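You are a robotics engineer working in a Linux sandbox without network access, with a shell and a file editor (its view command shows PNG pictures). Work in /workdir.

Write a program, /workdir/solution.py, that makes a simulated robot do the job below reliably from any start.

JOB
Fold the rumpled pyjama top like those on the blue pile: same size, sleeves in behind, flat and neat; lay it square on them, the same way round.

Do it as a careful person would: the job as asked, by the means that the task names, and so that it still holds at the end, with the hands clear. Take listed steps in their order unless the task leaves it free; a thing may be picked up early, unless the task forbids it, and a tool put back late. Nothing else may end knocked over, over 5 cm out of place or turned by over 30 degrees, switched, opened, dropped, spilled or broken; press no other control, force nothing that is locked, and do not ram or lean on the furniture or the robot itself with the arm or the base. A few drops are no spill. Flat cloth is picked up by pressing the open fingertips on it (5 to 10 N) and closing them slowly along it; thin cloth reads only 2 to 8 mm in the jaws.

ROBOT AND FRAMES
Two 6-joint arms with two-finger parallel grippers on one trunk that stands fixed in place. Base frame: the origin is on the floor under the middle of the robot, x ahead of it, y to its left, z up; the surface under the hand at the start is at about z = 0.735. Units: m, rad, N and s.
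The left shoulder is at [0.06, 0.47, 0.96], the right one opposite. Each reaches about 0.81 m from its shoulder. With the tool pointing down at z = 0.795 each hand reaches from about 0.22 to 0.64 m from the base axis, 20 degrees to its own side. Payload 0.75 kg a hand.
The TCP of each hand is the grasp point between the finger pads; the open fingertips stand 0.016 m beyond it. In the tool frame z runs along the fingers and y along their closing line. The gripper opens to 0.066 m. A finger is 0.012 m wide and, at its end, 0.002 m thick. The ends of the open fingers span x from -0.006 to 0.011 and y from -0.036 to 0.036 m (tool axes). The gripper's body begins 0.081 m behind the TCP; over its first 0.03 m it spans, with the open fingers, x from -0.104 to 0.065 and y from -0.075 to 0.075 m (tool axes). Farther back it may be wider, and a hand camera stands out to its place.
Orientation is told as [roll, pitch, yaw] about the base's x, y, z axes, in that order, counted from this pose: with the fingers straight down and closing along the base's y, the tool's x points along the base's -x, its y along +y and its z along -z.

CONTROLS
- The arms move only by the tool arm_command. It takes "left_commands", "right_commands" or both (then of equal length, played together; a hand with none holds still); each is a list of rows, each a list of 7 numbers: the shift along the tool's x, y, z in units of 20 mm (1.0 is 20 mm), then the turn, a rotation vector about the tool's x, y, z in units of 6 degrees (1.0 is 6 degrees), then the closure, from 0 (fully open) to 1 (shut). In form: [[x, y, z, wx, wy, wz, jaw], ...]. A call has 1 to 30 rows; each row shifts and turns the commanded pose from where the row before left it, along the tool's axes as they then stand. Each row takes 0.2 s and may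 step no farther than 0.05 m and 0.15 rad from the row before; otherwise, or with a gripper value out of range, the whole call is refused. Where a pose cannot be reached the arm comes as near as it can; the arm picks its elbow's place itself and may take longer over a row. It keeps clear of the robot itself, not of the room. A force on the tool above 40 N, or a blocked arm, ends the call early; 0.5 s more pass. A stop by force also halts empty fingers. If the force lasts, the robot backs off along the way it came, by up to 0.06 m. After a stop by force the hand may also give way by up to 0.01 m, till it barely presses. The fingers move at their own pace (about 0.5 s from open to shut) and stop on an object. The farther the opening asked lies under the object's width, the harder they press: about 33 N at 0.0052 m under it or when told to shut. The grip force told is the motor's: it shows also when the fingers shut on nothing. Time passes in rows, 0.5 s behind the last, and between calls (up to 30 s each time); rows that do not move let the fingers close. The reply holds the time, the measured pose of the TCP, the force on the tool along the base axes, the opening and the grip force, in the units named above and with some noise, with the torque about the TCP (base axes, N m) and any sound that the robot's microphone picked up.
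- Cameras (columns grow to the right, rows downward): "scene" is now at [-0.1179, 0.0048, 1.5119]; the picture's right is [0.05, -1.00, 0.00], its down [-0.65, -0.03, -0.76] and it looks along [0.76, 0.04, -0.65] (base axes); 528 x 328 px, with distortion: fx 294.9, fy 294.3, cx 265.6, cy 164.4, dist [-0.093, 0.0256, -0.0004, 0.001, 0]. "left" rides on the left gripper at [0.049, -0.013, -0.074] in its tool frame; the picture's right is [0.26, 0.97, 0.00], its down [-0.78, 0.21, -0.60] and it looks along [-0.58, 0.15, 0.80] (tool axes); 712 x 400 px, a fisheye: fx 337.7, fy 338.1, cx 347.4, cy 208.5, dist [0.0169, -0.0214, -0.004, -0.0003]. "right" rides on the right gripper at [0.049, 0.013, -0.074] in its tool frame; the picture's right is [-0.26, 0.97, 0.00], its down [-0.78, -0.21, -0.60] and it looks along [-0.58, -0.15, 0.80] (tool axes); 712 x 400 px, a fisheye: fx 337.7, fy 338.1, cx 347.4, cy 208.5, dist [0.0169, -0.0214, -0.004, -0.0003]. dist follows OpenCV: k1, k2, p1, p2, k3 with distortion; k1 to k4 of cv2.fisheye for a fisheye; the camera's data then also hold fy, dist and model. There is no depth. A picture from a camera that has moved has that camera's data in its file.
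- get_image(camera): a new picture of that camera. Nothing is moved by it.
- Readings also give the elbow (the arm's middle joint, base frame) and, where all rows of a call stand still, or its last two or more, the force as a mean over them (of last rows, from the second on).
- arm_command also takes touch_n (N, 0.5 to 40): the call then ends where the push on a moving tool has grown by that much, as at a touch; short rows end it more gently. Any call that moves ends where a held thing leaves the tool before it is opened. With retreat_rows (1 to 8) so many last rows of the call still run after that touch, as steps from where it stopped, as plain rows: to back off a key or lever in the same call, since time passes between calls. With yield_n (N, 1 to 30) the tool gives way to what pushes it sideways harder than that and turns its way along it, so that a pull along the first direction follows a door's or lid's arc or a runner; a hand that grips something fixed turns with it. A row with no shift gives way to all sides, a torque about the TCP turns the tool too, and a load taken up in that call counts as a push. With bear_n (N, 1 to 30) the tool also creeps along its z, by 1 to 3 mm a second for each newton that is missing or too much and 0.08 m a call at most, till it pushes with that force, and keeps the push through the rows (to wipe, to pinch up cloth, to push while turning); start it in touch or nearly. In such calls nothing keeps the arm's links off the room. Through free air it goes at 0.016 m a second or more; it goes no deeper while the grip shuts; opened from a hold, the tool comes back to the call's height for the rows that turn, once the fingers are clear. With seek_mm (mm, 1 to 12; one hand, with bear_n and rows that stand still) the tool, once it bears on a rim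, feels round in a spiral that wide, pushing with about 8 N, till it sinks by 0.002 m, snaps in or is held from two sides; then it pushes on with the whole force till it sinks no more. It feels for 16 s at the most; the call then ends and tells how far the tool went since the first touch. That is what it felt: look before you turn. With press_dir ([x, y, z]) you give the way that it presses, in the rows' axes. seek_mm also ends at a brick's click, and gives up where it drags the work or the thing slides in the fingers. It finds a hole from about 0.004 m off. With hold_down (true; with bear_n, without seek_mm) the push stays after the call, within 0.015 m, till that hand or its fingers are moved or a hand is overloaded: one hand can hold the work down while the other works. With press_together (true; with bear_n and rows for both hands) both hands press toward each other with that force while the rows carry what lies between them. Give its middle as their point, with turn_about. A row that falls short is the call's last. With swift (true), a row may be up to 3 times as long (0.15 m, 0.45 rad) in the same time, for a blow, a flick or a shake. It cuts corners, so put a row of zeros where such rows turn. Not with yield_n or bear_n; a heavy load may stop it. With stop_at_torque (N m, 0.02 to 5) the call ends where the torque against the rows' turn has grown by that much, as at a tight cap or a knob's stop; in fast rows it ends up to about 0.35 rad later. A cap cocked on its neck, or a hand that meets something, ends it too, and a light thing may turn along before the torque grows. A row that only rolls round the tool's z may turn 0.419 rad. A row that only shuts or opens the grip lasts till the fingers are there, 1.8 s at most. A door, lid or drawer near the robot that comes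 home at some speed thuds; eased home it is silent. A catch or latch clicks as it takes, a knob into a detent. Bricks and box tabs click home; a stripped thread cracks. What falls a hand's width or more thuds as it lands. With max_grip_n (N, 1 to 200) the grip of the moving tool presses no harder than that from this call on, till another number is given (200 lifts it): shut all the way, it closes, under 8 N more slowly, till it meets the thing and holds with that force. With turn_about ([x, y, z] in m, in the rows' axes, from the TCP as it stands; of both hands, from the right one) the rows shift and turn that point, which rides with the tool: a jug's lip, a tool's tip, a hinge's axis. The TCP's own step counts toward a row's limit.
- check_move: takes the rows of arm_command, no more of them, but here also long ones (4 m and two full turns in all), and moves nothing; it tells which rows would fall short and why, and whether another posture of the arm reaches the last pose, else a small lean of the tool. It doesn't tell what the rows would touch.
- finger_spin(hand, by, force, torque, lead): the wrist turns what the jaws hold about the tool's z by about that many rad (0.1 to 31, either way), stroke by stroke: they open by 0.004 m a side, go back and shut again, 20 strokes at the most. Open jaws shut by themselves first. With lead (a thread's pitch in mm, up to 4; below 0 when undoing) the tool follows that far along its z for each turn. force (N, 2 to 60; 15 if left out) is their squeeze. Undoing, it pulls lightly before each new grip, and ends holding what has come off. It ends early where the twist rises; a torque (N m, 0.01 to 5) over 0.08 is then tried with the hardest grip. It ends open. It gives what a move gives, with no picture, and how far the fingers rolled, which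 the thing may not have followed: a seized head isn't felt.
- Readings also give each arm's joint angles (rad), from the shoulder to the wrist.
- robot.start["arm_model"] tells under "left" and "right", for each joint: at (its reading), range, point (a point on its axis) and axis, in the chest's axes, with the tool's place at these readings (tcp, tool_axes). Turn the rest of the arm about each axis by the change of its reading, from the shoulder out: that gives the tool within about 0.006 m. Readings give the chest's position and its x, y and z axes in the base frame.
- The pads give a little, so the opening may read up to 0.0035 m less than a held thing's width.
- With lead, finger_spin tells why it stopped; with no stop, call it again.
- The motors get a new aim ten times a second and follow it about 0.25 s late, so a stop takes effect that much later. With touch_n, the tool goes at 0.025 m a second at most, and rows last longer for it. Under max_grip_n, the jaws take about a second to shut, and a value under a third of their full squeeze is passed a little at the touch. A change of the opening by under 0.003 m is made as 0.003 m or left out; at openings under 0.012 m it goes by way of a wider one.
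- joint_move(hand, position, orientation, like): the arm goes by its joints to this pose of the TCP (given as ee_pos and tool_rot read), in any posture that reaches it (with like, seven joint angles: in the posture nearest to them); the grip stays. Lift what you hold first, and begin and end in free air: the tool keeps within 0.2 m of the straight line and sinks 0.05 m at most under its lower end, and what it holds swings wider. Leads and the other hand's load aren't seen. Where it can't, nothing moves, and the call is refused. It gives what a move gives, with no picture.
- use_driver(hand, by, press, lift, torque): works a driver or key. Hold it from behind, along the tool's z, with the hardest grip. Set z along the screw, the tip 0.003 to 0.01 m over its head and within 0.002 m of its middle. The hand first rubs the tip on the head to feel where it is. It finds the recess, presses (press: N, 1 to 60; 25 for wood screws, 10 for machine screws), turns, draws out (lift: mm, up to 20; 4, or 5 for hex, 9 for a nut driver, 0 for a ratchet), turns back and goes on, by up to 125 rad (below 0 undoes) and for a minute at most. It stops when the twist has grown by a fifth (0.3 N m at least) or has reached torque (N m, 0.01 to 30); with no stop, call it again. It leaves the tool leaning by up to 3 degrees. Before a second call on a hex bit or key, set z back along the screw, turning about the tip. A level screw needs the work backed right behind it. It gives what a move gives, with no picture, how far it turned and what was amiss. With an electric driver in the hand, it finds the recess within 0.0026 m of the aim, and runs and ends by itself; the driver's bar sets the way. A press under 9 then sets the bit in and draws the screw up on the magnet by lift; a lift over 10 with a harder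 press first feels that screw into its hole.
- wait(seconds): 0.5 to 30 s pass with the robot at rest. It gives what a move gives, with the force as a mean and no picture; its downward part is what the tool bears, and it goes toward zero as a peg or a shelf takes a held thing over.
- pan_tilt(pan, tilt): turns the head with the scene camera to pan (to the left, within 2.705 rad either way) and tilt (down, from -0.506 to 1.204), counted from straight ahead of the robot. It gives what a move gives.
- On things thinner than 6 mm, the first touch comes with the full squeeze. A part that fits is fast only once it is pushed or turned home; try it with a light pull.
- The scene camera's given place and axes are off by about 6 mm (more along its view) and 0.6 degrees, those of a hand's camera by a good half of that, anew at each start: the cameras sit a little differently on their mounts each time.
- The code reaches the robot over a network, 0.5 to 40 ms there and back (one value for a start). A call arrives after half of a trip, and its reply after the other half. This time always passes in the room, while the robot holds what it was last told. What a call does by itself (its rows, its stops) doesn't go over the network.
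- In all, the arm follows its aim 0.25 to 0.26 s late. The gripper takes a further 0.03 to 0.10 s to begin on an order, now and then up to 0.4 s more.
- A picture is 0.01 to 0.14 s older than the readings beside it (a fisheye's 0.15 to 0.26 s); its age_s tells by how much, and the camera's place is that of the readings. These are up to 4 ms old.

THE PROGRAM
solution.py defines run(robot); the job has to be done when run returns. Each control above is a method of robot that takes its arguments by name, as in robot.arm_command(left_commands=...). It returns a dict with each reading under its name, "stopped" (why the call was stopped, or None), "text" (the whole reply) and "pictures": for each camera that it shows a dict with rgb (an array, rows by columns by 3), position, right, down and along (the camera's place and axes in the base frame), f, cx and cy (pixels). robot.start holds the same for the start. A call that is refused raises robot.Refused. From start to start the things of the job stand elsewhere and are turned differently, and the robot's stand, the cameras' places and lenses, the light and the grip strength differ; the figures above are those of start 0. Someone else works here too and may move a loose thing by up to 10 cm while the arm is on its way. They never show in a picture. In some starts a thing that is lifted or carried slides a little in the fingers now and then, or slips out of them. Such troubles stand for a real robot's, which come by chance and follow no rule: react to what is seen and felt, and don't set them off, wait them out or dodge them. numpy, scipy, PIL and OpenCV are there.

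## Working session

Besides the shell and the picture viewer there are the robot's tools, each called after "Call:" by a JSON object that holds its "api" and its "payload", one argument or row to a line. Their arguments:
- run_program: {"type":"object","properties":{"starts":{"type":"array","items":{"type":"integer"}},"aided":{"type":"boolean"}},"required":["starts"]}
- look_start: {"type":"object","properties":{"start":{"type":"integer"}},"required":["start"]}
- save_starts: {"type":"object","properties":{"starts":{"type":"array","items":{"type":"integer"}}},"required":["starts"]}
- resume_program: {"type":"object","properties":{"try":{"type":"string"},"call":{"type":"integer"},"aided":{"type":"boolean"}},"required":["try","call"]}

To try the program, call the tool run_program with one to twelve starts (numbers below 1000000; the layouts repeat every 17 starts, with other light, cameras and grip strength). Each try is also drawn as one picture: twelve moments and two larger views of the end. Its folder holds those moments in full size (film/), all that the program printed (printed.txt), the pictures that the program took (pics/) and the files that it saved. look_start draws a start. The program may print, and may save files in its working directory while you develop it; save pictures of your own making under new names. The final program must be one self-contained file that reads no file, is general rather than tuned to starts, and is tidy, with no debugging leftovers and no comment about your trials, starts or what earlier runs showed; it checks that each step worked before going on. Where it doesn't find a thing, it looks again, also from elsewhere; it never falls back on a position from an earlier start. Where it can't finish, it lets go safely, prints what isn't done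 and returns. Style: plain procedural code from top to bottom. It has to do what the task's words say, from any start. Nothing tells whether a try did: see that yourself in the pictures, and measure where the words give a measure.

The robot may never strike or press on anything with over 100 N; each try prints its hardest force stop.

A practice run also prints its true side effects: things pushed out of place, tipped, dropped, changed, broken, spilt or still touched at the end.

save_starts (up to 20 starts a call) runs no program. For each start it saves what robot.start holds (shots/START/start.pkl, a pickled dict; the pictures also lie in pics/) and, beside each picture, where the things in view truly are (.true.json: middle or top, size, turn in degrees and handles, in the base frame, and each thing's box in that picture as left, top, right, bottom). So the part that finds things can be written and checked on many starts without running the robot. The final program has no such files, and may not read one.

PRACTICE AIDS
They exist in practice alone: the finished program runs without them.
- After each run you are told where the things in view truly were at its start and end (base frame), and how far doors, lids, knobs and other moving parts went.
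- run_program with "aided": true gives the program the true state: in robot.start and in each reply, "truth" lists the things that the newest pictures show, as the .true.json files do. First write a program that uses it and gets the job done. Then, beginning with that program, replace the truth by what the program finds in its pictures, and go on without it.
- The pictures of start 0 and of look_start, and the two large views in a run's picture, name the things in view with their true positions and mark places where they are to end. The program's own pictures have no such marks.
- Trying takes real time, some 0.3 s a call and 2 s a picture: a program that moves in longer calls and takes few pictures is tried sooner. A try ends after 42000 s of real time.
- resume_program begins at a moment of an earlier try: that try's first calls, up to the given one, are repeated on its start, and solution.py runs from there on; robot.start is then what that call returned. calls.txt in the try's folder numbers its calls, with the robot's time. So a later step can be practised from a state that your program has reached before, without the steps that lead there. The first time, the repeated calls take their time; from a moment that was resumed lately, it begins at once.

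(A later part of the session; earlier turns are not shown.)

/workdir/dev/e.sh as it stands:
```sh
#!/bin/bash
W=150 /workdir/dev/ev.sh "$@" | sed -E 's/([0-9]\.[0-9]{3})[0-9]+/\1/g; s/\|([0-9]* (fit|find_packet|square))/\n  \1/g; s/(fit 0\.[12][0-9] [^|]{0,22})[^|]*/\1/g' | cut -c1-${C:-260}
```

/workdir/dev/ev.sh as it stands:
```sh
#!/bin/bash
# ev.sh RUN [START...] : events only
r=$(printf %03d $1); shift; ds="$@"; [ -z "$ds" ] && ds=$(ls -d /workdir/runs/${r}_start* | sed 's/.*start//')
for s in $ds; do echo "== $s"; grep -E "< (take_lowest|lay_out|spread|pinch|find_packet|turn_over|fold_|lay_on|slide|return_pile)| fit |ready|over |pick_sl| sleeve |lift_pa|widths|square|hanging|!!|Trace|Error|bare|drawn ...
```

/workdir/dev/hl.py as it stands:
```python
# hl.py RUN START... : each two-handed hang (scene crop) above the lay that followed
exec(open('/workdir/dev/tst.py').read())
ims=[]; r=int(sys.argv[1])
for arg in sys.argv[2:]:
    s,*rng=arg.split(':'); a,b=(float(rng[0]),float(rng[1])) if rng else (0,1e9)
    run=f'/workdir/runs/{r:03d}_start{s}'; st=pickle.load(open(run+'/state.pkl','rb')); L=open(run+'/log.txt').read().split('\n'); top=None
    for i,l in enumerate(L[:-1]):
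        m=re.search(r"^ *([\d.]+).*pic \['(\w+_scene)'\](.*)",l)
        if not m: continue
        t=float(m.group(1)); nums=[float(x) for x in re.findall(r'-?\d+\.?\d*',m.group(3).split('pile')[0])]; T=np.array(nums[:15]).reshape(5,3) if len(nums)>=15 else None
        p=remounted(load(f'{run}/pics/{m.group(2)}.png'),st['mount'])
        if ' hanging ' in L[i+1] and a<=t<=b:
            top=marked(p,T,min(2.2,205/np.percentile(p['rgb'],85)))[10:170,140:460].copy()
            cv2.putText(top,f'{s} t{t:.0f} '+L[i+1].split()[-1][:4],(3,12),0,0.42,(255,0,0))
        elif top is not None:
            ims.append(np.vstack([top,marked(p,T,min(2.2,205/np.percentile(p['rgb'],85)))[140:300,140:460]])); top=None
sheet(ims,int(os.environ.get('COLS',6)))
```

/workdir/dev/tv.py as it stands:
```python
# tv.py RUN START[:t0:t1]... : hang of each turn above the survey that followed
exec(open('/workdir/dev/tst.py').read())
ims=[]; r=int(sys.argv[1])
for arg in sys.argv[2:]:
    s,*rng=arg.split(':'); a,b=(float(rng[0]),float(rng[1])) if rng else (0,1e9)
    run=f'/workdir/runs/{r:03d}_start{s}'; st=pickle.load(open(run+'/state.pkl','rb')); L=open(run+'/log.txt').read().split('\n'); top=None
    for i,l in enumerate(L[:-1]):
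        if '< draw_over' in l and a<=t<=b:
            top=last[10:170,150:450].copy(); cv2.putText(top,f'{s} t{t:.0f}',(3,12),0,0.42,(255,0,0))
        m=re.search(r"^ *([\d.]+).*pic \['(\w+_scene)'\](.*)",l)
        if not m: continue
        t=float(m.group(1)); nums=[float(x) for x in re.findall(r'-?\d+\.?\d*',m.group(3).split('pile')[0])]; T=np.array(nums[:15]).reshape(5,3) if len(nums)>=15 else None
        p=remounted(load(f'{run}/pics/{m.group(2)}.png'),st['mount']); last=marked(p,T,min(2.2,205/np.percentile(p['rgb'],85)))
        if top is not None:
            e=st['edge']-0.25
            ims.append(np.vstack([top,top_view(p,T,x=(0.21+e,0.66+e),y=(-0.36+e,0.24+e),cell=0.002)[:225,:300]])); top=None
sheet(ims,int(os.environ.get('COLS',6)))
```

```bash
cd /workdir/dev; cat p5_fold.py
```

```text
# ---------------------------------------------------------------- folding

HEM_SHORT = 0.027       # of the nape, where the hem is laid
HEM_INSET, SHOULDER_INSET = 0.026, 0.042
RIDGE = 0.009           # a fold comes to lie so much farther in than it was pinched
SIDE_INSET = 0.022
STRIP_WIDTH = {"left": 0.174, "right": 0.181}     # at the hem, which is to lie hidden, and at the sleeves
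HELD_WIDTH = 0.166      # the same while the hands still draw the fold tight
OPENING = 0.05


def inside_corner(mask, start, end, aside, from_end, from_side):
    """The spot that lies so far within the cloth's outline toward the headings `end` and `aside`."""
    spot = start + (way_out(mask, start, aside) - from_side) * direction(aside)
    return spot + (way_out(mask, spot, end) - from_end) * direction(end)


def seam_grip(mask, fit):
    """The right hand's grip on the far shoulder's seam, where the fold line meets it."""
    spot, out = on_top(fit, (FOLD_LINE + 0.013, -0.058)), fit["angle"] + 0.25
    return plan_edge_grip("right", spot + (way_out(mask, spot, out) - 0.033) * direction(out), out, 0.043, 0.7)


def tip_grip(hand, mask, way):
    tip, inner = tip_of(mask, direction(way))
    return plan_edge_grip(hand, tip + 0.033 * unit(inner - tip), heading(tip - inner), 0.043, 1.5)


def hang_between(front, middle, gap):
    """Lift the top and stretch it crosswise; a function for the hands' poses from there on, or None if one has lost it."""
    turn = heading(place("left") - place("right"))
    yaws = {hand: heading(tool_axes(hand, *state["aim"][hand])[:, 1]) - turn for hand in HANDS}

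    def hold(way, height, pitch):
        x = min(front + way, 0.735)
        return {hand: tip_pose(hand, (x, middle + SIDE[hand] * gap / 2), height, yaws[hand], (pitch, 0.0)) for hand in HANDS}
    follow({hand: (at(place(hand), max(place(hand)[2], TABLE_Z + 0.115)), angles_of(hand)) for hand in HANDS},
           hold(0.27, 0.47, 1.0), rest=2)
    if all(holding(hand) for hand in HANDS):
        return hold
    put_down()
    return None


def sweep(hanging):
    """Way out, height and pitch of a shallow approach, in which the lowest tip of what hangs comes to trail."""
    return [(0.47, hanging + 0.015, 1.1), (0.335, hanging - 0.07, 0.9)]


def lay_out(gap):
    """Draw the top onto the table and let go with one hand; that hand, or None."""
    hold = hang_between(state["edge"] + 0.008, state["lane"][0] + 0.01 + DIAGONAL / 2, gap)
    if hold is None:
        return None
    upper, lower = hanging_widths()
    hand = "left" if lower > 0.9 * upper else "right"       # at an even width it hangs from both sleeves
    follow(*[hold(*step) for step in sweep(0.35) + [(0.07, 0.08, 0.3), (0.0, 0.058, 0.0), (0.035, 0.05, 0.0)]])
    let_go([hand])
    park([hand])
    return hand


def draw_over(gap, hanging):
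    """Draw the top onto the table by the held fold line: it lies turned over, with that side folded onto it."""
    hem = max(min(state["lane"][1] - 0.036, 0.125), state["lane"][0] + 0.035 + gap)
    hold = hang_between(max(state["edge"] - 0.04, CHEST_FRONT), hem - gap / 2, gap)
    if hold is not None:
        note_view()
        follow(*[hold(*step) for step in sweep(hanging) + [(0.095, 0.05, 0.42), (0.045, 0.018, 0.3)]])
        let_go()


def turn_over(view, fit):
    """Take both ends of the far fold line and turn the top over; False if the pinch failed."""
    across, end = fit["angle"] + np.pi / 2, fit["angle"] + np.pi
    spots = {"left": inside_corner(view["mask"], on_top(fit, (0.05, 0.05 - LENGTH)), end, across, HEM_INSET, BODY - FOLD_LINE - RIDGE / 2),
             "right": on_top(fit, (0.6 * collar_middle(view["mask"], fit) + FOLD_LINE + RIDGE, -SHOULDER_INSET))}
    grips = {hand: plan_grip(hand, spot, across, OPENING, 1.5) for hand, spot in spots.items()}
    if not pinch(grips, view):
        return False
    draw_over(np.clip(np.linalg.norm(grips["left"]["spot"] - grips["right"]["spot"]) + 0.016, 0.36, 0.41), 0.315)
    return True


def spread():
    """Lay the top out, changing one hold at a time, till the left hand has the hem and the right one a shoulder.

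    True if it was then drawn onto the table with its collar to the right."""
    gap = shake_out()
    for _ in range(4):
        hand, gap = gap and lay_out(gap), None
        for _ in range(2):
            view = hand and view_of(table_picture())
            if not view:
                break
            fit = fit_top(view["mask"], (), COLLAR_RIGHT + 0.47, 0.8)
            tell(fit)
            if hand == "right" and fit["score"] > 0.35 and min(fit["shows"][part, FAR] for part in ("shoulder", "sleeve", "side")) > 0.5:
                if fit["shows"]["hem", FAR] > 0.7:
                    let_go(["left"])
                    return turn_over(view, fit)
                if pinch({hand: seam_grip(view["mask"], fit)}, view):
                    draw_over(0.378, 0.355)
                    return True
            elif pinch({hand: tip_grip(hand, view["mask"], 0.6 if hand == "left" else -0.35)}, view):
                gap = min(hands_apart() + 0.025, DIAGONAL - 0.015)
                break
    put_down()
    return False


def widths_along(mask, fit, ways):
    """How wide the top lies, so far below its nape."""
    spots = on_top(fit, [(0.0, -way) for way in ways])
    return np.array([sum(way_out(mask, spot, fit["angle"] + side * np.pi / 2) for side in (NEAR, FAR)) for spot in spots])


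def fold_side(view, fit):
    """Fold the open side over the back, by its sleeve and its corner of the hem."""
    mask, out = view["mask"], fit["angle"] + np.pi / 2
    outward = direction(out)
    hem = inside_corner(mask, on_top(fit, (0.1, 0.03 - LENGTH)), fit["angle"] + np.pi, out, 0.02, 0.038)
    sleeve = on_top(fit, (0.18, -0.116))
    sleeve += (way_out(mask, sleeve, out) - 0.032) * outward
    grips = {"left": plan_edge_grip("left", hem, out, OPENING, 0.6), "right": plan_edge_grip("right", sleeve, out - 0.25, OPENING, 0.6)}
    radius = {hand: way_out(mask, spot, out + np.pi) - STRIP_WIDTH[hand] + 0.002 * SIDE[hand]
              for hand, spot in zip(HANDS, (hem, sleeve))}
    note('radius', radius)
    if not pinch(grips, view):
        return False

    def over(share, rise, height, lean):
        return {hand: tip_pose(hand, grip["spot"] - share * (2 * radius[hand] + 0.02) * outward, rise * (radius[hand] + 0.025) + height,
                               grip["yaw"] - 2 * lean * wrap(heading(grip["out"]) - out), (1 - lean) * grip["lean"] + 0.5 * lean * outward)
                for hand, grip in grips.items()}
    follow(over(0.05, 0.45, 0.035, 0.0), over(0.45, 0.7, 0.03, 0.4), over(0.8, 0.3, 0.025, 0.9), over(1.0, 0.0, 0.02, 1.0), step=0.025)
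    settle(HANDS)
    strip = cloth_map(second_look(view), TABLE_Z + 0.012)[0] & (np.abs(in_top(fit, MAP_XY)[..., 0]) < 0.16)
    excess = np.median(widths_along(strip, fit, (0.19, 0.23, 0.27))) - HELD_WIDTH
    note('excess', excess)
    if excess > 0.003:
        radius = {"left": radius["left"] + min(excess, 0.025) / 2, "right": radius["right"] + min(excess, 0.025)}
        follow(over(1.0, 0.0, 0.028, 1.0), over(1.0, 0.0, 0.02, 1.0), step=0.02)
    note_view(HANDS)
    let_go(back=0.05)
    return True


def fold_hem_over(view, fit):
    """Lift the hem by its corners, which draws the collar within reach, and lay it on the shoulders."""
    mask, along, end = view["mask"], direction(fit["angle"]), fit["angle"] + np.pi
    middle, grips, depths = on_top(fit, (0.0, 0.04 - LENGTH)), {}, {}
    for hand, slant, from_end, from_side in (("left", 0.0, 0.038, SIDE_INSET), ("right", 0.78, 0.029, 0.036)):
        for depth in from_end + np.arange(0, 0.03, 0.004):
            inner = inside_corner(mask, middle, end, end - SIDE[hand] * np.pi / 2, depth, from_side)
            grips[hand], depths[hand] = plan_edge_grip(hand, inner, end + slant, OPENING, 0.5, dip=0.1), depth
            if grips[hand]:
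                break
    if not pinch(grips, view):
        return False

    def hold(spots, way, height, share):
        poses = {}
        for hand, grip in grips.items():
            spot, slant = spots[hand] + way * along, wrap(heading(grip["out"]) - end)
            apart = 0.22 * direction(COLLAR_RIGHT - 0.2) if hand == "left" else (0.65 - 0.3 * share) * direction(arm_heading(hand, spot))
            poses[hand] = tip_pose(hand, spot, height, grip["yaw"] - share * (slant + min(slant, 0.8)), (1 - share) * grip["lean"] + share * apart)
        return poses
    starts = {hand: grip["inner"] + grip["offset"] for hand, grip in grips.items()}
    follow(hold(starts, -0.02, 0.1, 0.2), hold(starts, -0.06, 0.215, 0.4), hold(starts, 0.07, 0.14, 0.6), step=0.035, rest=1)
    drawn = find_again(second_look(view), view, fit["nape"] - 0.02 * along, -0.145 * along, 70)
    if drawn is None:
        drawn = -0.145 * along
    hem_middle = in_top(fit, middle + (way_out(mask, middle, end - np.pi / 2) - way_out(mask, middle, end + np.pi / 2)) / 2 * direction(end - np.pi / 2))[0]
    offset = np.mean([grip["offset"] for grip in grips.values()], axis=0)
    goals = {hand: on_top(fit, (in_top(fit, grip["inner"])[0] - hem_middle + 0.006 * SIDE[hand], -HEM_SHORT - depths[hand])) + drawn + offset
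             for hand, grip in grips.items()}
    note('drawn', drawn, goals)
    take_bearings(HANDS)
    follow(hold(goals, -0.03, 0.09, 0.9), hold(goals, 0.003, 0.05, 1.0), hold(goals, 0.003, 0.027, 1.0), step=0.03)
    settle(HANDS)
    nape = fit["nape"] + drawn
    packet = cloth_map(second_look(view), TABLE_Z + 0.012)[0] & (np.linalg.norm(MAP_XY - nape, axis=-1) < 0.26)
    lack = 2 * way_out(packet, nape, end) - way_out(mask, fit["nape"], end) - 0.01
    note('lack', lack)
    if abs(lack) > 0.008:
        follow(*[hold(goals, 0.003 + np.clip(lack, -0.02, 0.035), height, 1.0) for height in (0.036, 0.027)], step=0.02)
    note_view(HANDS)
    wipe_off({"left": along, "right": direction(fit["angle"] - 0.5)}, 0.066)
    return True
```

```bash
cd /workdir/dev; cat p6_pile.py p8_begin.py; cat xt.py hooks.py
```

```text
# ---------------------------------------------------------------- onto the pile

SCOOP_DEPTH = 0.063     # how much of the open end the fingers gather
LANE_WIDTH = 0.53       # the room for spreading and folding
PRINT_BACK = 0.05       # from the middle of a folded top to its print


def find_packet(mask, near_angle):
    """The rectangle around the folded top: its middle, its heading, its size and how well the top fills it."""
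    cloth = MAP_XY[mask]
    boxes = []
    for angle in near_angle + np.radians(np.arange(-40, 41)):
        ends = np.percentile(np.stack(box_coordinates(0.0, angle, cloth)), [1, 99], axis=1)
        size = (ends[1] - ends[0]) / 0.98
        middle = ends.mean(axis=0) @ np.stack([direction(angle), direction(angle + np.pi / 2)])
        boxes.append({"centre": middle, "angle": angle, "size": size, "fill": len(cloth) * CELL ** 2 / size.prod()})
    return max(boxes, key=lambda box: box["fill"])


def print_centre(pic, box, z):
    """The middle of the pale print on a folded top that lies at height z; None if it doesn't show."""
    near = box["centre"] - PRINT_BACK * direction(box["angle"])
    grid = np.stack(np.meshgrid(*[np.arange(-100, 101) * 0.001] * 2, indexing="ij"), axis=-1)
    points = np.dstack([near + grid, np.full(grid.shape[:2], z)])
    blue, light = sample(pic, blueness(pic), points), sample(pic, hues(pic)[2], points)
    if (blue > 0.7).mean() < 0.2:
        return None
    pale = (blue < 0.6) & (light > 1.15 * np.median(light[blue > 0.7]))
    labels, _ = ndimage.label(pale)
    pale &= ~np.isin(labels, np.hstack([labels[0], labels[-1], labels[:, 0], labels[:, -1]]))
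    if pale.sum() < 700:
        return None
    corners = cv2.minAreaRect(np.argwhere(largest(ndimage.binary_closing(pale, iterations=4))).astype(np.float32))
    return near + (np.array(corners[0]) - 100) * 0.001


def still_there(box, z):
    """Whether a folded top still lies where it was seen, as far as the arm leaves it in view."""
    pic = picture("scene")
    along, across = box_coordinates(box["centre"], box["angle"])
    rim = (np.abs(beyond_folded_top(along, across) + 0.027) < 0.007) & (np.hypot(along + PRINT_BACK, across) > 0.065)
    rim &= sample(pic, lit_pixels(pic), map_points(z)) > 0.9
    bare = sample(pic, blueness(pic), map_points(z))[rim] < 0.25
    note('bare', bare.sum(), len(bare))
    return bare.sum() <= 0.12 * len(bare)


def out_of_place(box, goal, distance, angle):
    return np.linalg.norm(box["centre"] - goal["centre"]) > distance or abs(wrap(box["angle"] - goal["angle"])) > angle


def slide(hand, box, top, goal):
    """Press the open fingertips on the middle of a flat thing and move it over the table; False if it has gone."""
    spot, turn = box["centre"], wrap(goal["angle"] - box["angle"])
    way = goal["centre"] - spot + 0.016 * unit(goal["centre"] - spot)       # the hand and the thing lag behind
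    turn += 0.1 * np.tanh(turn / 0.1)
    yaw = (arm_heading(hand, spot) + arm_heading(hand, spot + way) - turn) / 2

    def pose(share, height):
        return (*tip_pose(hand, spot + share * way, top - TABLE_Z + height, yaw + share * turn, (0.0, 0.0)), 0.0)
    follow({hand: pose(0.0, 0.1)}, {hand: pose(0.0, 0.012)})
    found = still_there(box, top)
    if found:
        count = int(max(np.linalg.norm(way) / 0.02, abs(turn) / 0.09)) + 1
        shares = np.append(np.zeros(5), np.linspace(0, 1, min(count + 1, 25)))
        play({hand: [pose(share, 0.012) for share in shares]}, bear_n=14.0)
    rise([hand], 0.11)
    return found


def slide_pile(goal):
    moved = slide("left", state["pile"], pile_top(), goal)
    if moved:
        state["home"] = state["home"] or state["pile"]
        state["pile"] = goal
    return moved


def make_room():
    """Slide the pile to where it stood, or so much farther to the left as the spread top needs."""
    for _ in range(3):
        if survey(0.02) is None:
            return
        home = state["home"] or state["pile"]
        lack = LANE_WIDTH - (right_end(home) - state["lane"][0])
        goal = dict(home, centre=home["centre"] + [0.0, max(lack, 0.0)])
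        if not out_of_place(state["pile"], goal, 0.05, 0.4) or slide_pile(goal):
            return


def return_pile():
    """Slide the pile back to where it stood; True if it is seen there."""
    for _ in range(4):
        park()
        seen = locate_pile(table_picture())
        if not state["home"] or not out_of_place(state["pile"], state["home"], 0.03, 0.3):
            state["home"] = None
            return seen
        slide_pile(state["home"])
    park()
    return False


def lift_packet(view, packet):
    """Scoop up both corners of the folded top's open end and lift it clear; the grips, or None."""
    end, grips = packet["angle"], {}
    for hand in HANDS:
        aside = end - SIDE[hand] * np.pi / 2
        inner = packet["centre"] + (packet["size"][0] / 2 - SCOOP_DEPTH) * direction(end)
        inner += min(way_out(view["mask"], inner, aside) - SIDE_INSET, 0.063) * direction(aside)
        grip = plan_edge_grip(hand, inner, end, FULL_OPENING, 0.3, SIDE[hand] * np.pi / 2, dip=0.2)
        grips[hand] = grip and dict(grip, scoop=0.25, inward=-0.014 * direction(aside))
    if not pinch(grips, view, BOTH_HALVES, BOTH_HALVES):
        return None
    note_view(HANDS)
    way_back = [{hand: state["aim"][hand] for hand in HANDS}]
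    for way, height in ((0.015, 0.07), (0.06, packet["size"][0] - SCOOP_DEPTH + 0.07)):
        way_back.insert(0, {hand: grip_pose(hand, grip, height, -way * direction(end)) for hand, grip in grips.items()})
        follow(way_back[0], step=0.035)
        if not all(holding(hand, BOTH_HALVES - 0.0006) for hand in HANDS) or height < 0.1 and not still_there(state["pile"], PILE_TOP):
            follow(*way_back[1:], step=0.03)
            wipe_off({hand: direction(end) for hand in HANDS}, 0.066)
            return None
    return grips


def lay_on_pile(packet, grips):
    """Lower the hanging packet's fold onto the pile's and draw the rest over it, front up; again if it lies askew."""
    pile, hanging = state["pile"], packet["size"][0] - SCOOP_DEPTH
    pivot = pile["centre"] + (PILE_SIZE[0] / 2 - SCOOP_DEPTH) * direction(pile["angle"])

    def over_pile(angle, way, height):
        poses = {}
        for hand, grip in grips.items():
            across = box_coordinates(packet["centre"], packet["angle"], grip["inner"])[1] - 0.003 * SIDE[hand]
            spot = pivot + grip["offset"] + way * direction(angle) - across * direction(angle + np.pi / 2)
            poses[hand] = tip_pose(hand, spot, PILE_TOP - TABLE_Z + height, grip["yaw"] + wrap(angle - packet["angle"] - np.pi),
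                                   0.03 * direction(arm_heading(hand, spot)) + APART * direction(angle - SIDE[hand] * np.pi / 2))
        return poses
    angle, arc = pile["angle"], [(-0.015 - hanging, hanging), (-0.125, 0.135), (-0.025, 0.055)]
    for attempt in range(3):
        follow(*[over_pile(angle, *step) for step in arc[::-1] if attempt],
               over_pile(angle, -0.01 - hanging, hanging + 0.05), step=0.03, rest=2)
        if not all(holding(hand) for hand in HANDS):
            put_down()
            return False
        settle(HANDS)
        note_view()
        follow(*[over_pile(angle, *step) for step in arc], over_pile(angle, -0.002, 0.024), step=0.025)
        settle(HANDS)
        over = np.maximum(outline_of(picture("scene"), pile, PILE_TOP + 0.02) - state["bare"], 0)
        askew = over[1, 4:].mean() - over[3, :3].mean()
        note('over', askew, str(np.round(over * 1000).astype(int).tolist()))
        if abs(askew) < 0.01:
            break
        angle += np.clip(askew / 0.2, -0.15, 0.15)
    wipe_off({hand: direction(angle) for hand in HANDS}, 0.075)
    return True


def smooth_out():
    """Stroke lightly over the collar of the top on the pile, in case it has stayed up."""
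    pile = state["pile"]
    along = direction(pile["angle"])

    def pose(way, height):
        return {"left": (*tip_pose("left", pile["centre"] + way * along, PILE_TOP - TABLE_Z + height, pile["angle"], 0.15 * along), closure(0.05))}
    park(["right"])
    follow(pose(0.0, 0.1), pose(0.0, 0.03), rest=1)
    settle(["left"])
    follow(pose(0.115, 0.021), step=0.016)
    rise(["left"], 0.08)


def lies_square():
    """Whether the top on the pile shows its print over the pile's own, and nothing of it sticks out."""
    park()
    pic, pile = table_picture(), state["pile"]
    spot = print_centre(pic, pile, PILE_TOP + 0.04)
    over = outline_of(pic, pile, pile_top()) - state["bare"]
    stray = cloth_map(pic, pile_top())[0] & ~pile_shadow(pic, pile, pile_top(), 0.018)
    stray = ndimage.binary_opening(stray, np.ones((3, 3))).sum() * CELL ** 2
    note('square', spot is not None and np.array(box_coordinates(state["print"], pile["angle"], spot)), stray, str(np.round(over * 1000).astype(int).tolist()))
    inspect()
    if spot is None or (np.abs(box_coordinates(state["print"], pile["angle"], spot)) > 0.023).any():
        return False
    return stray < 0.0003 and over.max() < 0.022 and (over[1] + over[3, ::-1]).max() < 0.028


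def take_off_pile():
    """Lift a badly laid top off the pile and put it down beside it."""
    hand = "right" if state["pile"]["centre"][1] < 0.2 else "left"
    for height in (0.007, 0.001):
        if grab(hand, state["pile"]["centre"], PILE_TOP + height):
            follow({hand: (at(place(hand), 1.25), tilted(1.0))})
            put_down()
            state["stacked"] = False
            return True
    return False


# ---------------------------------------------------------------- the job

def begin(robot):
    state.clear()
    state.update(robot=robot, reading=robot.start, cast={}, aim={}, jaw={hand: 0.0 for hand in HANDS},
                 ways={hand: np.zeros(2) for hand in HANDS}, mount=np.zeros(6), sightings=[], pile=None, home=None, stacked=False)
    for hand in HANDS:
        aim_as_measured(hand)
    for camera, pic in robot.start["pictures"].items():
        learn_table_colour(dict(pic, camera=camera))


def is_neat_strip(view, fit):
    widths = widths_along(view["mask"], fit, (0.05, 0.13, 0.21, 0.3, 0.39))
    note('widths', widths, np.array(beside_collar(view["mask"], fit)))
    return (fit["score"] > 0.66 and widths[:3].min() > 0.16 and widths.min() > 0.145 and widths.max() < 0.2
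            and np.ptp(beside_collar(view["mask"], fit)) < 0.038)


def lies_flat(view, fit):
    note('beside', np.array(beside_collar(view["mask"], fit)), collar_middle(view["mask"], fit))
    return (fit["score"] > 0.72 and fit["scale"][1] > 0.955 and 0.072 < beside_collar(view["mask"], fit)[0] < 0.105
            and all(share > (0.3 if name == "sleeve" else 0.55) for (name, _), share in fit["shows"].items()))


def fold():
    """Turn the spread top till it lies face down with one side folded in, fold in the other side and then the hem.

    Returns the heading of its collar, or None."""
    steps = []
    for _ in range(7):
        view = survey()
        if view is None:
            break
        fit = fit_top(view["mask"], (NEAR, FAR) if fold_side in steps else (NEAR,), COLLAR_RIGHT)
        tell(fit)
        if fold_side in steps:
            step = is_neat_strip(view, fit) and fold_hem_over
        elif lies_flat(view, fit) and turn_over in steps and not face_up(view, fit):
            step = fold_side
        else:
            step = len(steps) < 4 and fit["score"] > 0.5 and fit["shows"]["shoulder", FAR] > 0.5 and turn_over
        if not step:
            break
        if step(view, fit):
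            steps.append(step)
        if fold_hem_over in steps:
            return fit["angle"]
    return None


def stack(angle):
    """Bring the folded top and the pile side by side, where both hands reach them, and lay the one on the other."""
    for _ in range(8):
        view = survey(0.014)
        if view is None:
            return False
        packet = find_packet(view["mask"], angle)
        if packet["fill"] < 0.88 or (np.abs(packet["size"] - [0.224, 0.18]) > 0.02).any():
            return False
        angle = packet["angle"]
        beside = {"centre": np.array([state["edge"] + 0.18, -0.135]), "angle": np.pi + 0.05}
        close = {"centre": np.array([max(state["edge"] + 0.128, CHEST_FRONT + 0.14), 0.11]), "angle": 0.0}
        if out_of_place(packet, beside, 0.035, 0.25):
            if slide("right", packet, TABLE_Z + 0.01, beside):
                angle = beside["angle"]
        elif out_of_place(state["pile"], close, 0.035, 0.25):
            slide_pile(close)
        else:
            state["print"] = print_centre(view["pic"], state["pile"], PILE_TOP)
            state["bare"] = outline_of(view["pic"], state["pile"], PILE_TOP)
            grips = state["print"] is not None and lift_packet(view, packet)
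            if grips:
                state["stacked"] = lay_on_pile(packet, grips)
                if state["stacked"]:
                    true_state('wiped')
                    smooth_out()
                return state["stacked"]
    return False


def run(robot):
    begin(robot)
    done = False
    for attempt in range(V['attempts']):
        if state["stacked"] and not take_off_pile():
            break
        make_room()
        angle = fold() if spread() else None
        done = angle is not None and stack(angle) and lies_square()
        if done or state['reading']['t'] > V['time']:
            break
    true_state('laid')
    back = return_pile()
    true_state('end')
    if not done:
        print("Not done: the top does not lie neatly folded on the pile.")
    if not back:
        print("Not done: the pile is not seen back in its place.")


TRACE = ['pick_heap', 'lowest_from_hand', 'find_lowest', 'take_lowest', 'shake_out', 'lay_out', 'draw_over', 'spread', 'lift_packet', 'find_again', 'pinch', 'find_packet', 'turn_over', 'fold_side', 'fold_hem_over', 'lay_on_pile', 'slide', 'return_pile']
def note_view(hands=()):
    picture('scene')
    for h in hands: picture(h)
def tell(fit):
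    note('fit', f"{fit['score']:.2f}", fit['nape'], round(np.degrees(fit['angle'])), fit['scale'], ' '.join(f'{k[0][:3]}{k[1]}:{v:.1f}' for k, v in sorted(fit['shows'].items())), 'lane', np.array(state['lane']), 'mount', state['mount'])
import os as _os
def ticket(variants):
    for k in range(100):
        try:
            _os.mkdir(f'/tmp/tickets/{k}'); break
        except FileExistsError: pass
        except Exception as e:
            print('ticket', e); k = 0; break
    print('variant', k, variants[k % len(variants)])
    return variants[k % len(variants)]
def inspect():
    c = state['pile']['centre']
    p = at(c - 0.13 * direction(arm_heading('left', c)), 0.99)
    follow({'left': (p, tilted(0.0), 0.0)}, rest=1); picture('left')
    park()
def true_state(label):
    state.pop('truth', None); turn_head(0.1, 0.85)
    picture('scene')
    if 'truth' not in state: return
    T = state['truth']; p = max(state['true_pile'], key=lambda p: p['centre'][2])
    a = np.radians(p['yaw'] + 90); A = np.array([[np.cos(a), np.sin(a)], [-np.sin(a), np.cos(a)]])
    f = lambda q: np.round(np.append(A @ (np.array(q[:2]) - p['centre'][:2]), q[2] - 0.777) * 1000).astype(int).tolist()
    note('TRUE', label, 'centre', f(T['centre']), 'top', round((T['top_z'] - 0.777) * 1000), 'corners', sorted(f(c) for c in T['corners']), 'neck', f(T['neck']), 'hem', f(T['own_corners'][0]), f(T['own_corners'][1]), T['lies_open'])
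def side_view(c=None):
    c = state['pile']['centre'] if c is None else c
    p = np.array([c[0] - 0.075, c[1] - 0.19, 0.805])
    follow({'right': (p + 0.12 * UP, tilted(0.9), 0.0)}, {'right': (p, tilted(0.9), 0.0)}, rest=1); picture('right')
    rise(['right'], 0.12)


# ======== dev hooks
import time as _time, pickle as _pickle
_LOG = open('log.txt', 'w')
_T0 = _time.time()
np.set_printoptions(precision=3, suppress=True, linewidth=220)
def note(*a):
    print(f"{state['reading']['t']:6.1f} {_time.time()-_T0:5.0f}", *a, file=_LOG, flush=True)
def _short(v):
    if isinstance(v, np.ndarray): return str(v) if v.size < 10 else f'<{v.shape}>'
    if isinstance(v, dict): return '<pic>' if 'rgb' in v else '{' + ', '.join(f'{k}:{_short(x)}' for k, x in v.items()) + '}'
    if isinstance(v, (list, tuple)): return '(' + ', '.join(_short(x) for x in v[:8]) + ')'
    if isinstance(v, (float, np.floating)): return f'{v:.3f}'
    return str(v)
def _trace(name):
    f = globals()[name]
    def g(*a, **k):
        r = f(*a, **k)
        note('<', name, _short(a)[:150], '->', _short(r)[:400])
        return r
    globals()[name] = g
class _Spy:
    def __init__(self, robot): self.robot, self.start, self.Refused, self.n = robot, robot.start, robot.Refused, 0
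    def __getattr__(self, name):
        def call(**k):
            r = getattr(self.robot, name)(**k); self.n += 1
            if name == 'get_image':
                T = [t for t in r.get('truth', []) if 'rumpled py' in t['name']]
                if T: state['truth'] = T[0]
                P = [t for t in r.get('truth', []) if t['name'].startswith('folded py')]
                if P: state['true_pile'] = P
                import glob, os
                last = sorted(glob.glob('pics/*' + k['camera'] + '.png'))[-1:]
                note(f'  #{self.n} pic', [os.path.basename(x)[:-4] for x in last], *([T[0].get('own_corners'), T[0].get('neck'), T[0].get('lies_open')] if T else []), *(['pile'] + [(*t['centre'], t['yaw'] + 90) for t in P] if k['camera'] == 'scene' else []))
            elif name == 'arm_command':
                s = ''
                for h in HANDS:
                    if h + '_commands' in k:
                        p = np.array(r[h + '_ee_pos'])
                        s += f" {h[0]}{p} e{np.round((p - state['aim'][h][0]) * 1000)} F{np.round(r[h + '_contact_force'])} w{r[h + '_width'] * 1000:.1f} q4={r[h + '_joint angles'][4]:.1f}"
                extra = [l for l in r['text'].split('\n') if not l.startswith(('left_', 'right_', 'chest', 'head', 't:', 'left joints', 'right joints', 'stops so'))]
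                state['reading'] = r
                note(f'  #{self.n}', len(next(v for q, v in k.items() if 'commands' in q)), s, *(['!!'] + extra if extra else []))
            return r
        return call
_run = run
def run(robot):
    for n in TRACE: _trace(n)
    try:
        _run(_Spy(robot))
    except Exception:
        import traceback
        note(traceback.format_exc()); print('EXC', traceback.format_exc().splitlines()[-1][:150])
    finally:
        _pickle.dump({k: v for k, v in state.items() if k != 'robot'}, open('state.pkl', 'wb'))
```

```bash
cd /workdir/dev; C=250 ./e.sh 45 70 | head -80; python3 hl.py 45 70
```

```text
== 70
26 tl=0.258|40 tl=0.406|44 hanging 0.328 0.218|47 hanging 0.317 0.202|56 lay_out=right
  56 fit 0.40 [0.452 -0.163] -42 [1.005 0.991] hem-1:0.0 hem1:0.0 sho-1:0.5 sid-1:0.0 sid1:0.5 sle-1:0.1|72 hanging 0.368 0.384|82 lay_out=left
  82 fit 0.38 [0.269 -0.261] -99 [0.989 1.019] hem-1:0.3 nec-1:0.0 nec1:0.0 sho-1:0.0 sho1:0.0 sid-1:0.0 sle-1:0.0 sle1:0.8|94 hanging 0.361 0.266|104 lay_out=right
  104 fit 0.24 [0.475 -0.036] -21 [0.|116 hanging 0.358 0.365|126 lay_out=left
  126 fit 0.47 [0.479 -0.219] -79 [0.988 0.965] nec-1:0.0 nec1:0.7 sho-1:0.0 sho1:0.6 sid-1:0.9 sle-1:0.0 sle1:0.0|142 spread=F|168 tl=0.239|186 tl=0.398|190 hanging 0.269 0.169|192 hanging 0.251 0.142|201 lay_out=right
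  201 fit 0.35 [0.422 -0.159] -44 [1.013 1.007] hem-1:0.0 hem1:0.0 sho-1:0.3 sid-1:0.0 sid1:0.4 sle-1:0.0|214 hanging 0.370 0.389|224 lay_out=left
  224 fit 0.31 [0.404 -0.211] -77 [0.994 0.952] hem-1:0.5 hem1:0.9 nec-1:0.0 nec1:0.0 sho-1:0.5 sho1:0.0 sid-1:0.0 sle-1:0.0 sle1:0.0|236 hanging 0.384 0.271|245 lay_out=right
  245 fit 0.31 [0.376 -0.182] -57 [1.008 1.004] hem-1:0.0 hem1:0.0 sho-1:0.3 sid-1:0.0 sid1:0.4 sle-1:0.0 sle1:0.8|258 hanging 0.350 0.355|268 lay_out=left
  268 fit 0.29 [0.4 -0.248] -95 [0.99|285 spread=F|288 return_pile=T|
(640, 1920, 3)
```

View /workdir/pics/a.png

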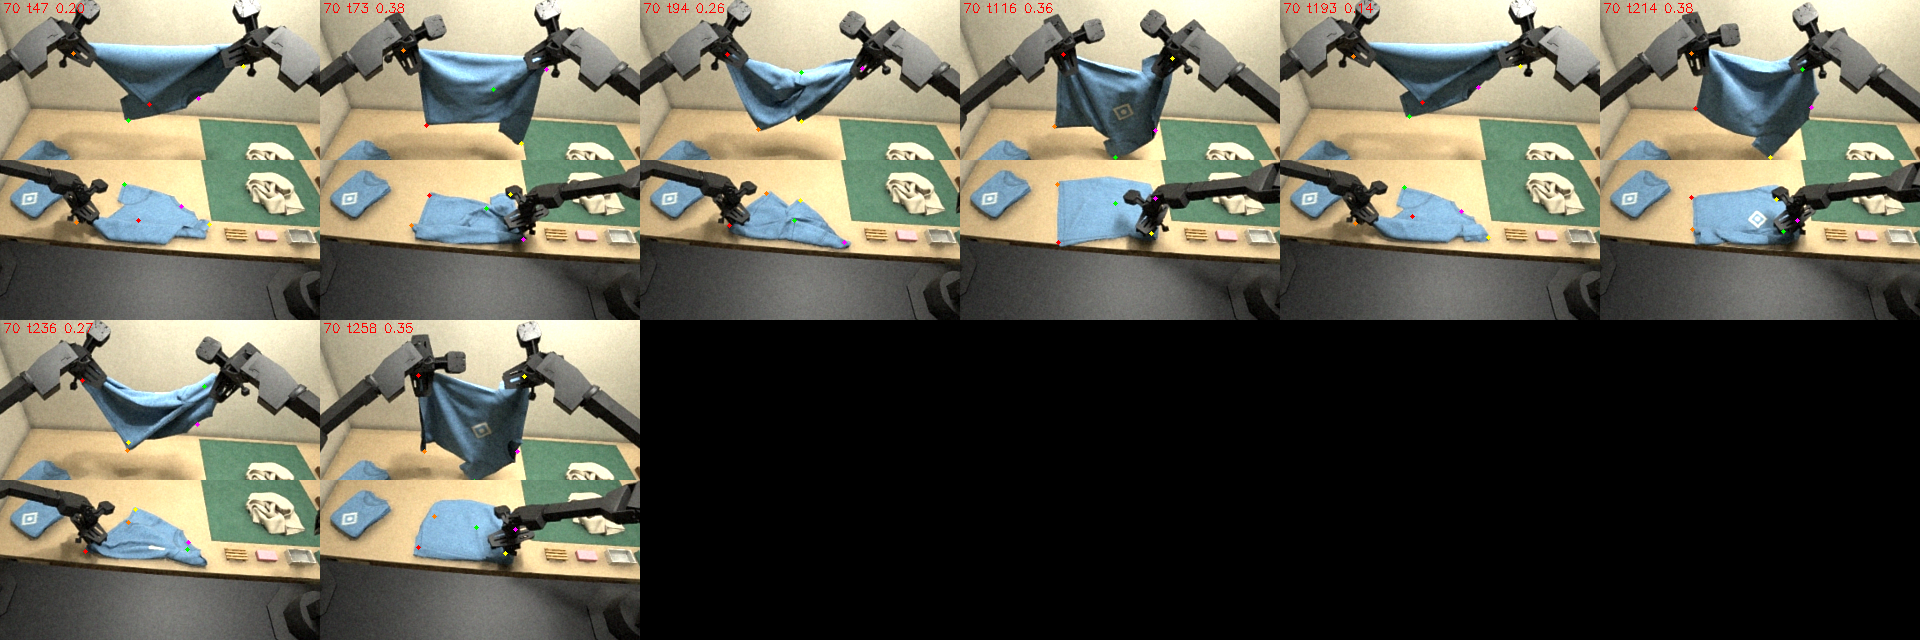

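```bash
cd /workdir/dev; C=400 ./e.sh 45 75 | head -60; C=400 ./e.sh 44 72 | head -20; python3 tv.py 45 75
```

```text
== 75
28 tl=0.221|41 tl=0.456|45 hanging 0.269 0.240|47 hanging 0.352 0.237|57 lay_out=right
  57 fit 0.47 [0.52 -0.102] -44 [1.016 1.012] hem-1:0.0 hem1:0.0 sid-1:0.0 sid1:0.6 sle-1:0.1|76 draw_over=None
  79 fit 0.82 [0.393 -0.228] -89 [1.018 0.976] hem1:0.9 sle1:0.5|99 draw_over=None
  103 fit 0.91 [0.419 -0.215] -80 [1.019 1. ] hem-1:0.9 sle1:0.9
  126 fit 0.73 [0.411 -0.206] -85 [1.004 0.998] hem1:0.6 nec1:0.9 sid1:0.7|126 widths [0.201 0.185 0.175 0.166 0.141] [0.107 0.094]|170 tl=0.417|188 tl=0.422|192 hanging 0.319 0.228|194 hanging 0.326 0.235|204 lay_out=right
  204 fit 0.40 [0.465 -0.101] -46 [1.013 0.979] hem-1:0.0 hem1:0.0 sho-1:0.5 sid-1:0.0 sid1:0.6 sle-1:0.0|223 draw_over=None
  226 fit 0.66 [0.368 -0.222] -98 [1.011 0.972] sid-1:0.4 sle1:0.7|246 draw_over=None
  250 fit 0.93 [0.382 -0.215] -85 [0.988 0.999] sid1:0.9 sle1:0.9
  273 fit 0.76 [0.404 -0.209] -85 [1.012 1.012] hem1:0.6 sid1:0.9|273 widths [0.188 0.186 0.178 0.164 0.145] [0.085 0.103]|273 return_pile=T|
== 72
25 tl=0.231|42 tl=0.422|46 hanging 0.269 0.158|48 hanging 0.287 0.194|57 lay_out=right
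  57 fit 0.38 [0.493 -0.134] -49 [1.012 1.015] hem-1:0.0 hem1:0.0 nec-1:0.9 sho-1:0.4 sid-1:0.0 sid1:0.7 sle-1:0.0|77 draw_over=None
  80 fit 0.65 [0.387 -0.252] -91 [1.018 1.001] hem-1:0.8 nec-1:0.0 sid-1:0.9|101 draw_over=None
  104 fit 0.96 [0.39 -0.229] -85 [1.018 1.001] hem-1:0.8
  128 fit 0.83 [0.407 -0.221] -88 [0.998 1.01 ] hem1:0.8|128 widths [0.188 0.176 0.171 0.168 0.156] [0.088 0.1 ]|139 !! right hand out of reach, approached as far as the arm can: row 9 (row 9: joint 2 at its end (1 is at the shoulder); short by 0.001 m and 0.0 ra|148 drawn [0.004 0.159] {'left': array([0.463, 0.022]), 'right': array([0.353, 0.008])}
  159 find_packet={centre:[0.413 0.047], angle:-1.604, size:[0.219 0.179], fill:0.977}|164 bare 0 1375
  174 find_packet={centre:[0.494 -0.139], angle:3.139, size:[0.221 0.19 ], fill:0.978}|177 bare 45 1435
  186 find_packet={centre:[0.494 -0.137], angle:3.139, size:[0.221 0.19 ], fill:0.978}|208 pinch=F|208 lift_packet=None
  212 find_packet={centre:[0.522 -0.137], angle:3.261, size:[0.214 0.19 ], fill:0.953}|216 bare 7 1545
  223 find_packet={centre:[0.461 -0.135], angle:3.104, size:[0.214 0.19 ], fill:0.958}|246 pinch=F|246 lift_packet=None
  250 find_packet={centre:[0.484 -0.133], angle:3.139, size:[0.212 0.19 ], fill:0.969}|274 pinch=F|274 lift_packet=None
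  278 find_packet={centre:[0.509 -0.133], angle:3.174, size:[0.211 0.191], fill:0.950}|282 bare 17 1539
  288 find_packet={centre:[0.459 -0.134], angle:3.192, size:[0.212 0.191], fill:0.949}|310 pinch=F|310 lift_packet=None|318 bare 6 1087|326 return_pile=T|
(385, 1800, 3)
```

View /workdir/pics/a.png

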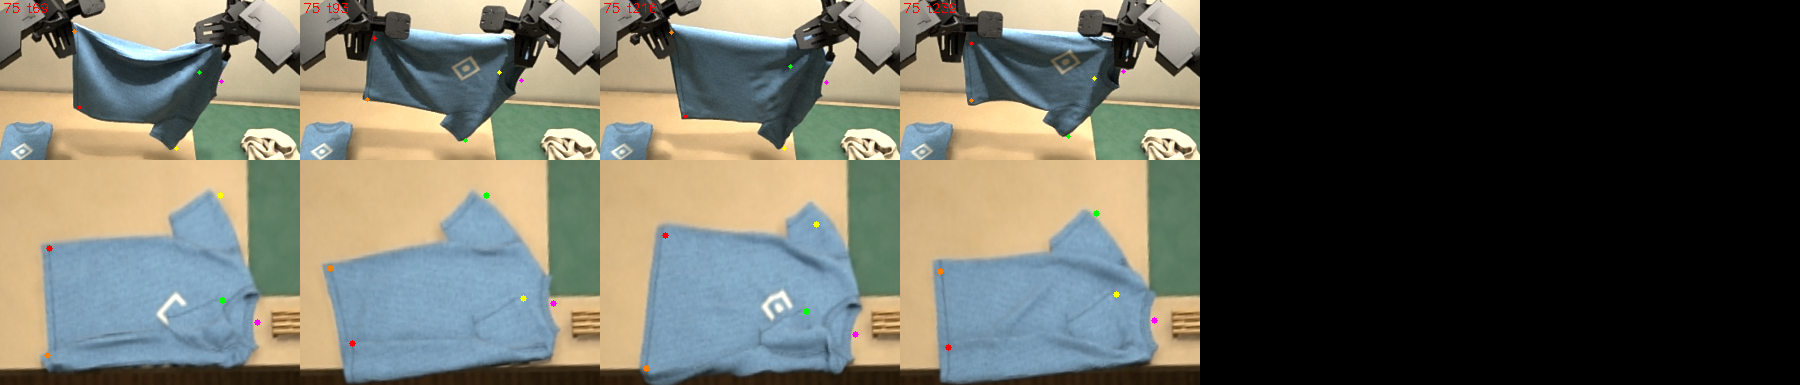

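```bash
cd /workdir/dev; grep -h -E "radius|excess|widths" ../runs/04[45]_start*/log.txt | cut -c1-200 | head -60; ls ../runs | tail -14; cat fv.py; python3 fv.py 45 75
```

```text
 108.7  1111 radius {'left': np.float64(0.025851696085389675), 'right': np.float64(0.10102530798394332)}
 122.6  1207 excess 0.002089071869450926
 130.3  1237 widths [0.168 0.168 0.17  0.168 0.16 ] [0.08 0.09]
 104.7  1027 radius {'left': np.float64(0.02985596236051352), 'right': np.float64(0.1136605670212068)}
 119.3  1122 excess 0.00791183201771864
 128.4  1165 widths [0.188 0.176 0.171 0.168 0.156] [0.088 0.1  ]
 104.2   957 radius {'left': np.float64(0.04163216397138056), 'right': np.float64(0.1154893465485678)}
 118.4  1057 excess 0.010488798368566948
 127.0  1098 widths [0.168 0.168 0.171 0.168 0.161] [0.096 0.072]
 102.6  1010 radius {'left': np.float64(0.030184056829794192), 'right': np.float64(0.11104013762366727)}
 116.6  1101 excess 0.008046006363239655
 124.6  1138 widths [0.176 0.172 0.172 0.168 0.16 ] [0.088 0.088]
 115.7  1102 radius {'left': np.float64(0.03200286896052146), 'right': np.float64(0.10700382529984082)}
 135.5  1255 excess 0.005997119150117081
 143.9  1300 widths [0.16  0.17  0.17  0.164 0.154] [0.08  0.083]
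 117.2  1413 radius {'left': np.float64(0.038264356676869116), 'right': np.float64(0.1228732643419253)}
 131.5  1512 excess 0.01623449817197395
 140.3  1561 widths [0.179 0.174 0.172 0.169 0.158] [0.096 0.084]
 103.4  1169 radius {'left': np.float64(0.028082764577513547), 'right': np.float64(0.1207545442517518)}
 118.4  1268 excess 0.0021575461156581877
 126.2  1299 widths [0.201 0.185 0.175 0.166 0.141] [0.107 0.094]
 250.1  2333 radius {'left': np.float64(0.0342488765352969), 'right': np.float64(0.09537953108453229)}
 264.7  2408 excess 0.0067862036904370315
 273.1  2446 widths [0.188 0.186 0.178 0.164 0.145] [0.085 0.103]
 246.0  2408 radius {'left': np.float64(0.042187112989629405), 'right': np.float64(0.11691967795820085)}
 260.6  2492 excess -0.001883606367971663
 268.9  2529 widths [0.17  0.166 0.168 0.162 0.16 ] [0.091 0.079]
 121.3  1336 radius {'left': np.float64(0.029942506762549975), 'right': np.float64(0.11093271782486785)}
 135.9  1437 excess 0.001980877424062971
 143.5  1474 widths [0.172 0.176 0.174 0.17  0.162] [0.09  0.082]
 115.5  1228 radius {'left': np.float64(0.034032751742630124), 'right': np.float64(0.11499017540300399)}
 130.3  1357 excess 0.004073816516776768
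 138.8  1399 widths [0.166 0.17  0.17  0.166 0.156] [0.098 0.07 ]
 102.9  1087 radius {'left': np.float64(0.027870795716549768), 'right': np.float64(0.09497564428168048)}
 116.6  1185 excess 0.01060489293799069
 129.7  1269 widths [0.188 0.177 0.172 0.169 0.16 ] [0.095 0.092]
042_start63
043_start63
044_start69
044_start72
044_start74
044_start76
044_start78
044_start79
045_start70
045_start75
045_start81
045_start82
045_start83
045_start84
# fv.py RUN START... : stacking stage: packet survey, grips, hang, laid, result (scene + hand)
exec(open('/workdir/dev/tst.py').read())
ims=[]; r=int(sys.argv[1])
def br(im): return np.clip(im*min(2.4,205/np.percentile(im,85)),0,255).astype(np.uint8)
for s in sys.argv[2:]:
    run=f'/workdir/runs/{r:03d}_start{s}'; st=pickle.load(open(run+'/state.pkl','rb')); L=open(run+'/log.txt').read().split('\n'); P=[]; strip=pk=None
    for i,l in enumerate(L):
        m=re.search(r"^ *([\d.]+).*pic \['(\w+)'\]",l)
        if m: P.append((i,m.group(2),float(m.group(1))))
    def ld(n): return remounted(load(f'{run}/pics/{n}.png'),st['mount']) if 'scene' in n else load(f'{run}/pics/{n}.png')
    e=st['edge']-0.25
    for i,l in enumerate(L):
        before=[p for p in P if p[0]<i and 'scene' in p[1]]
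        if ' widths ' in l: strip=before[-1]
        if '< find_packet' in l: pk=before[-1]
        if re.search(r'\d square ',l):
            hand=[p for p in P if p[0]>i][0]
            a=top_view(ld(strip[1]),x=(0.26+e,0.54+e),y=(-0.30+e,0.21+e),cell=0.00125).transpose(1,0,2)[::-1]
            b=top_view(ld(pk[1]),z=0.748,x=(0.28+e,0.586+e),y=(-0.27,-0.01),cell=0.00075)
            c=top_view(ld(before[-1][1]),z=0.787,x=(0.245+e,0.551+e),y=(-0.03,0.24),cell=0.00075)
            d=br(ld(hand[1])['rgb'])[:,130:560]
            row=np.hstack([x[:400] for x in (a,b,c,d)]).copy(); cv2.putText(row,f'{s} t{hand[2]:.0f}',(3,12),0,0.45,(255,0,0)); ims.append(row)
sheet(ims,1)Traceback (most recent call last):
  File "/workdir/dev/fv.py", line 23, in <module>
    sheet(ims,1)
    ~~~~~^^^^^^^
  File "<string>", line 18, in sheet
ValueError: max() iterable argument is empty
```

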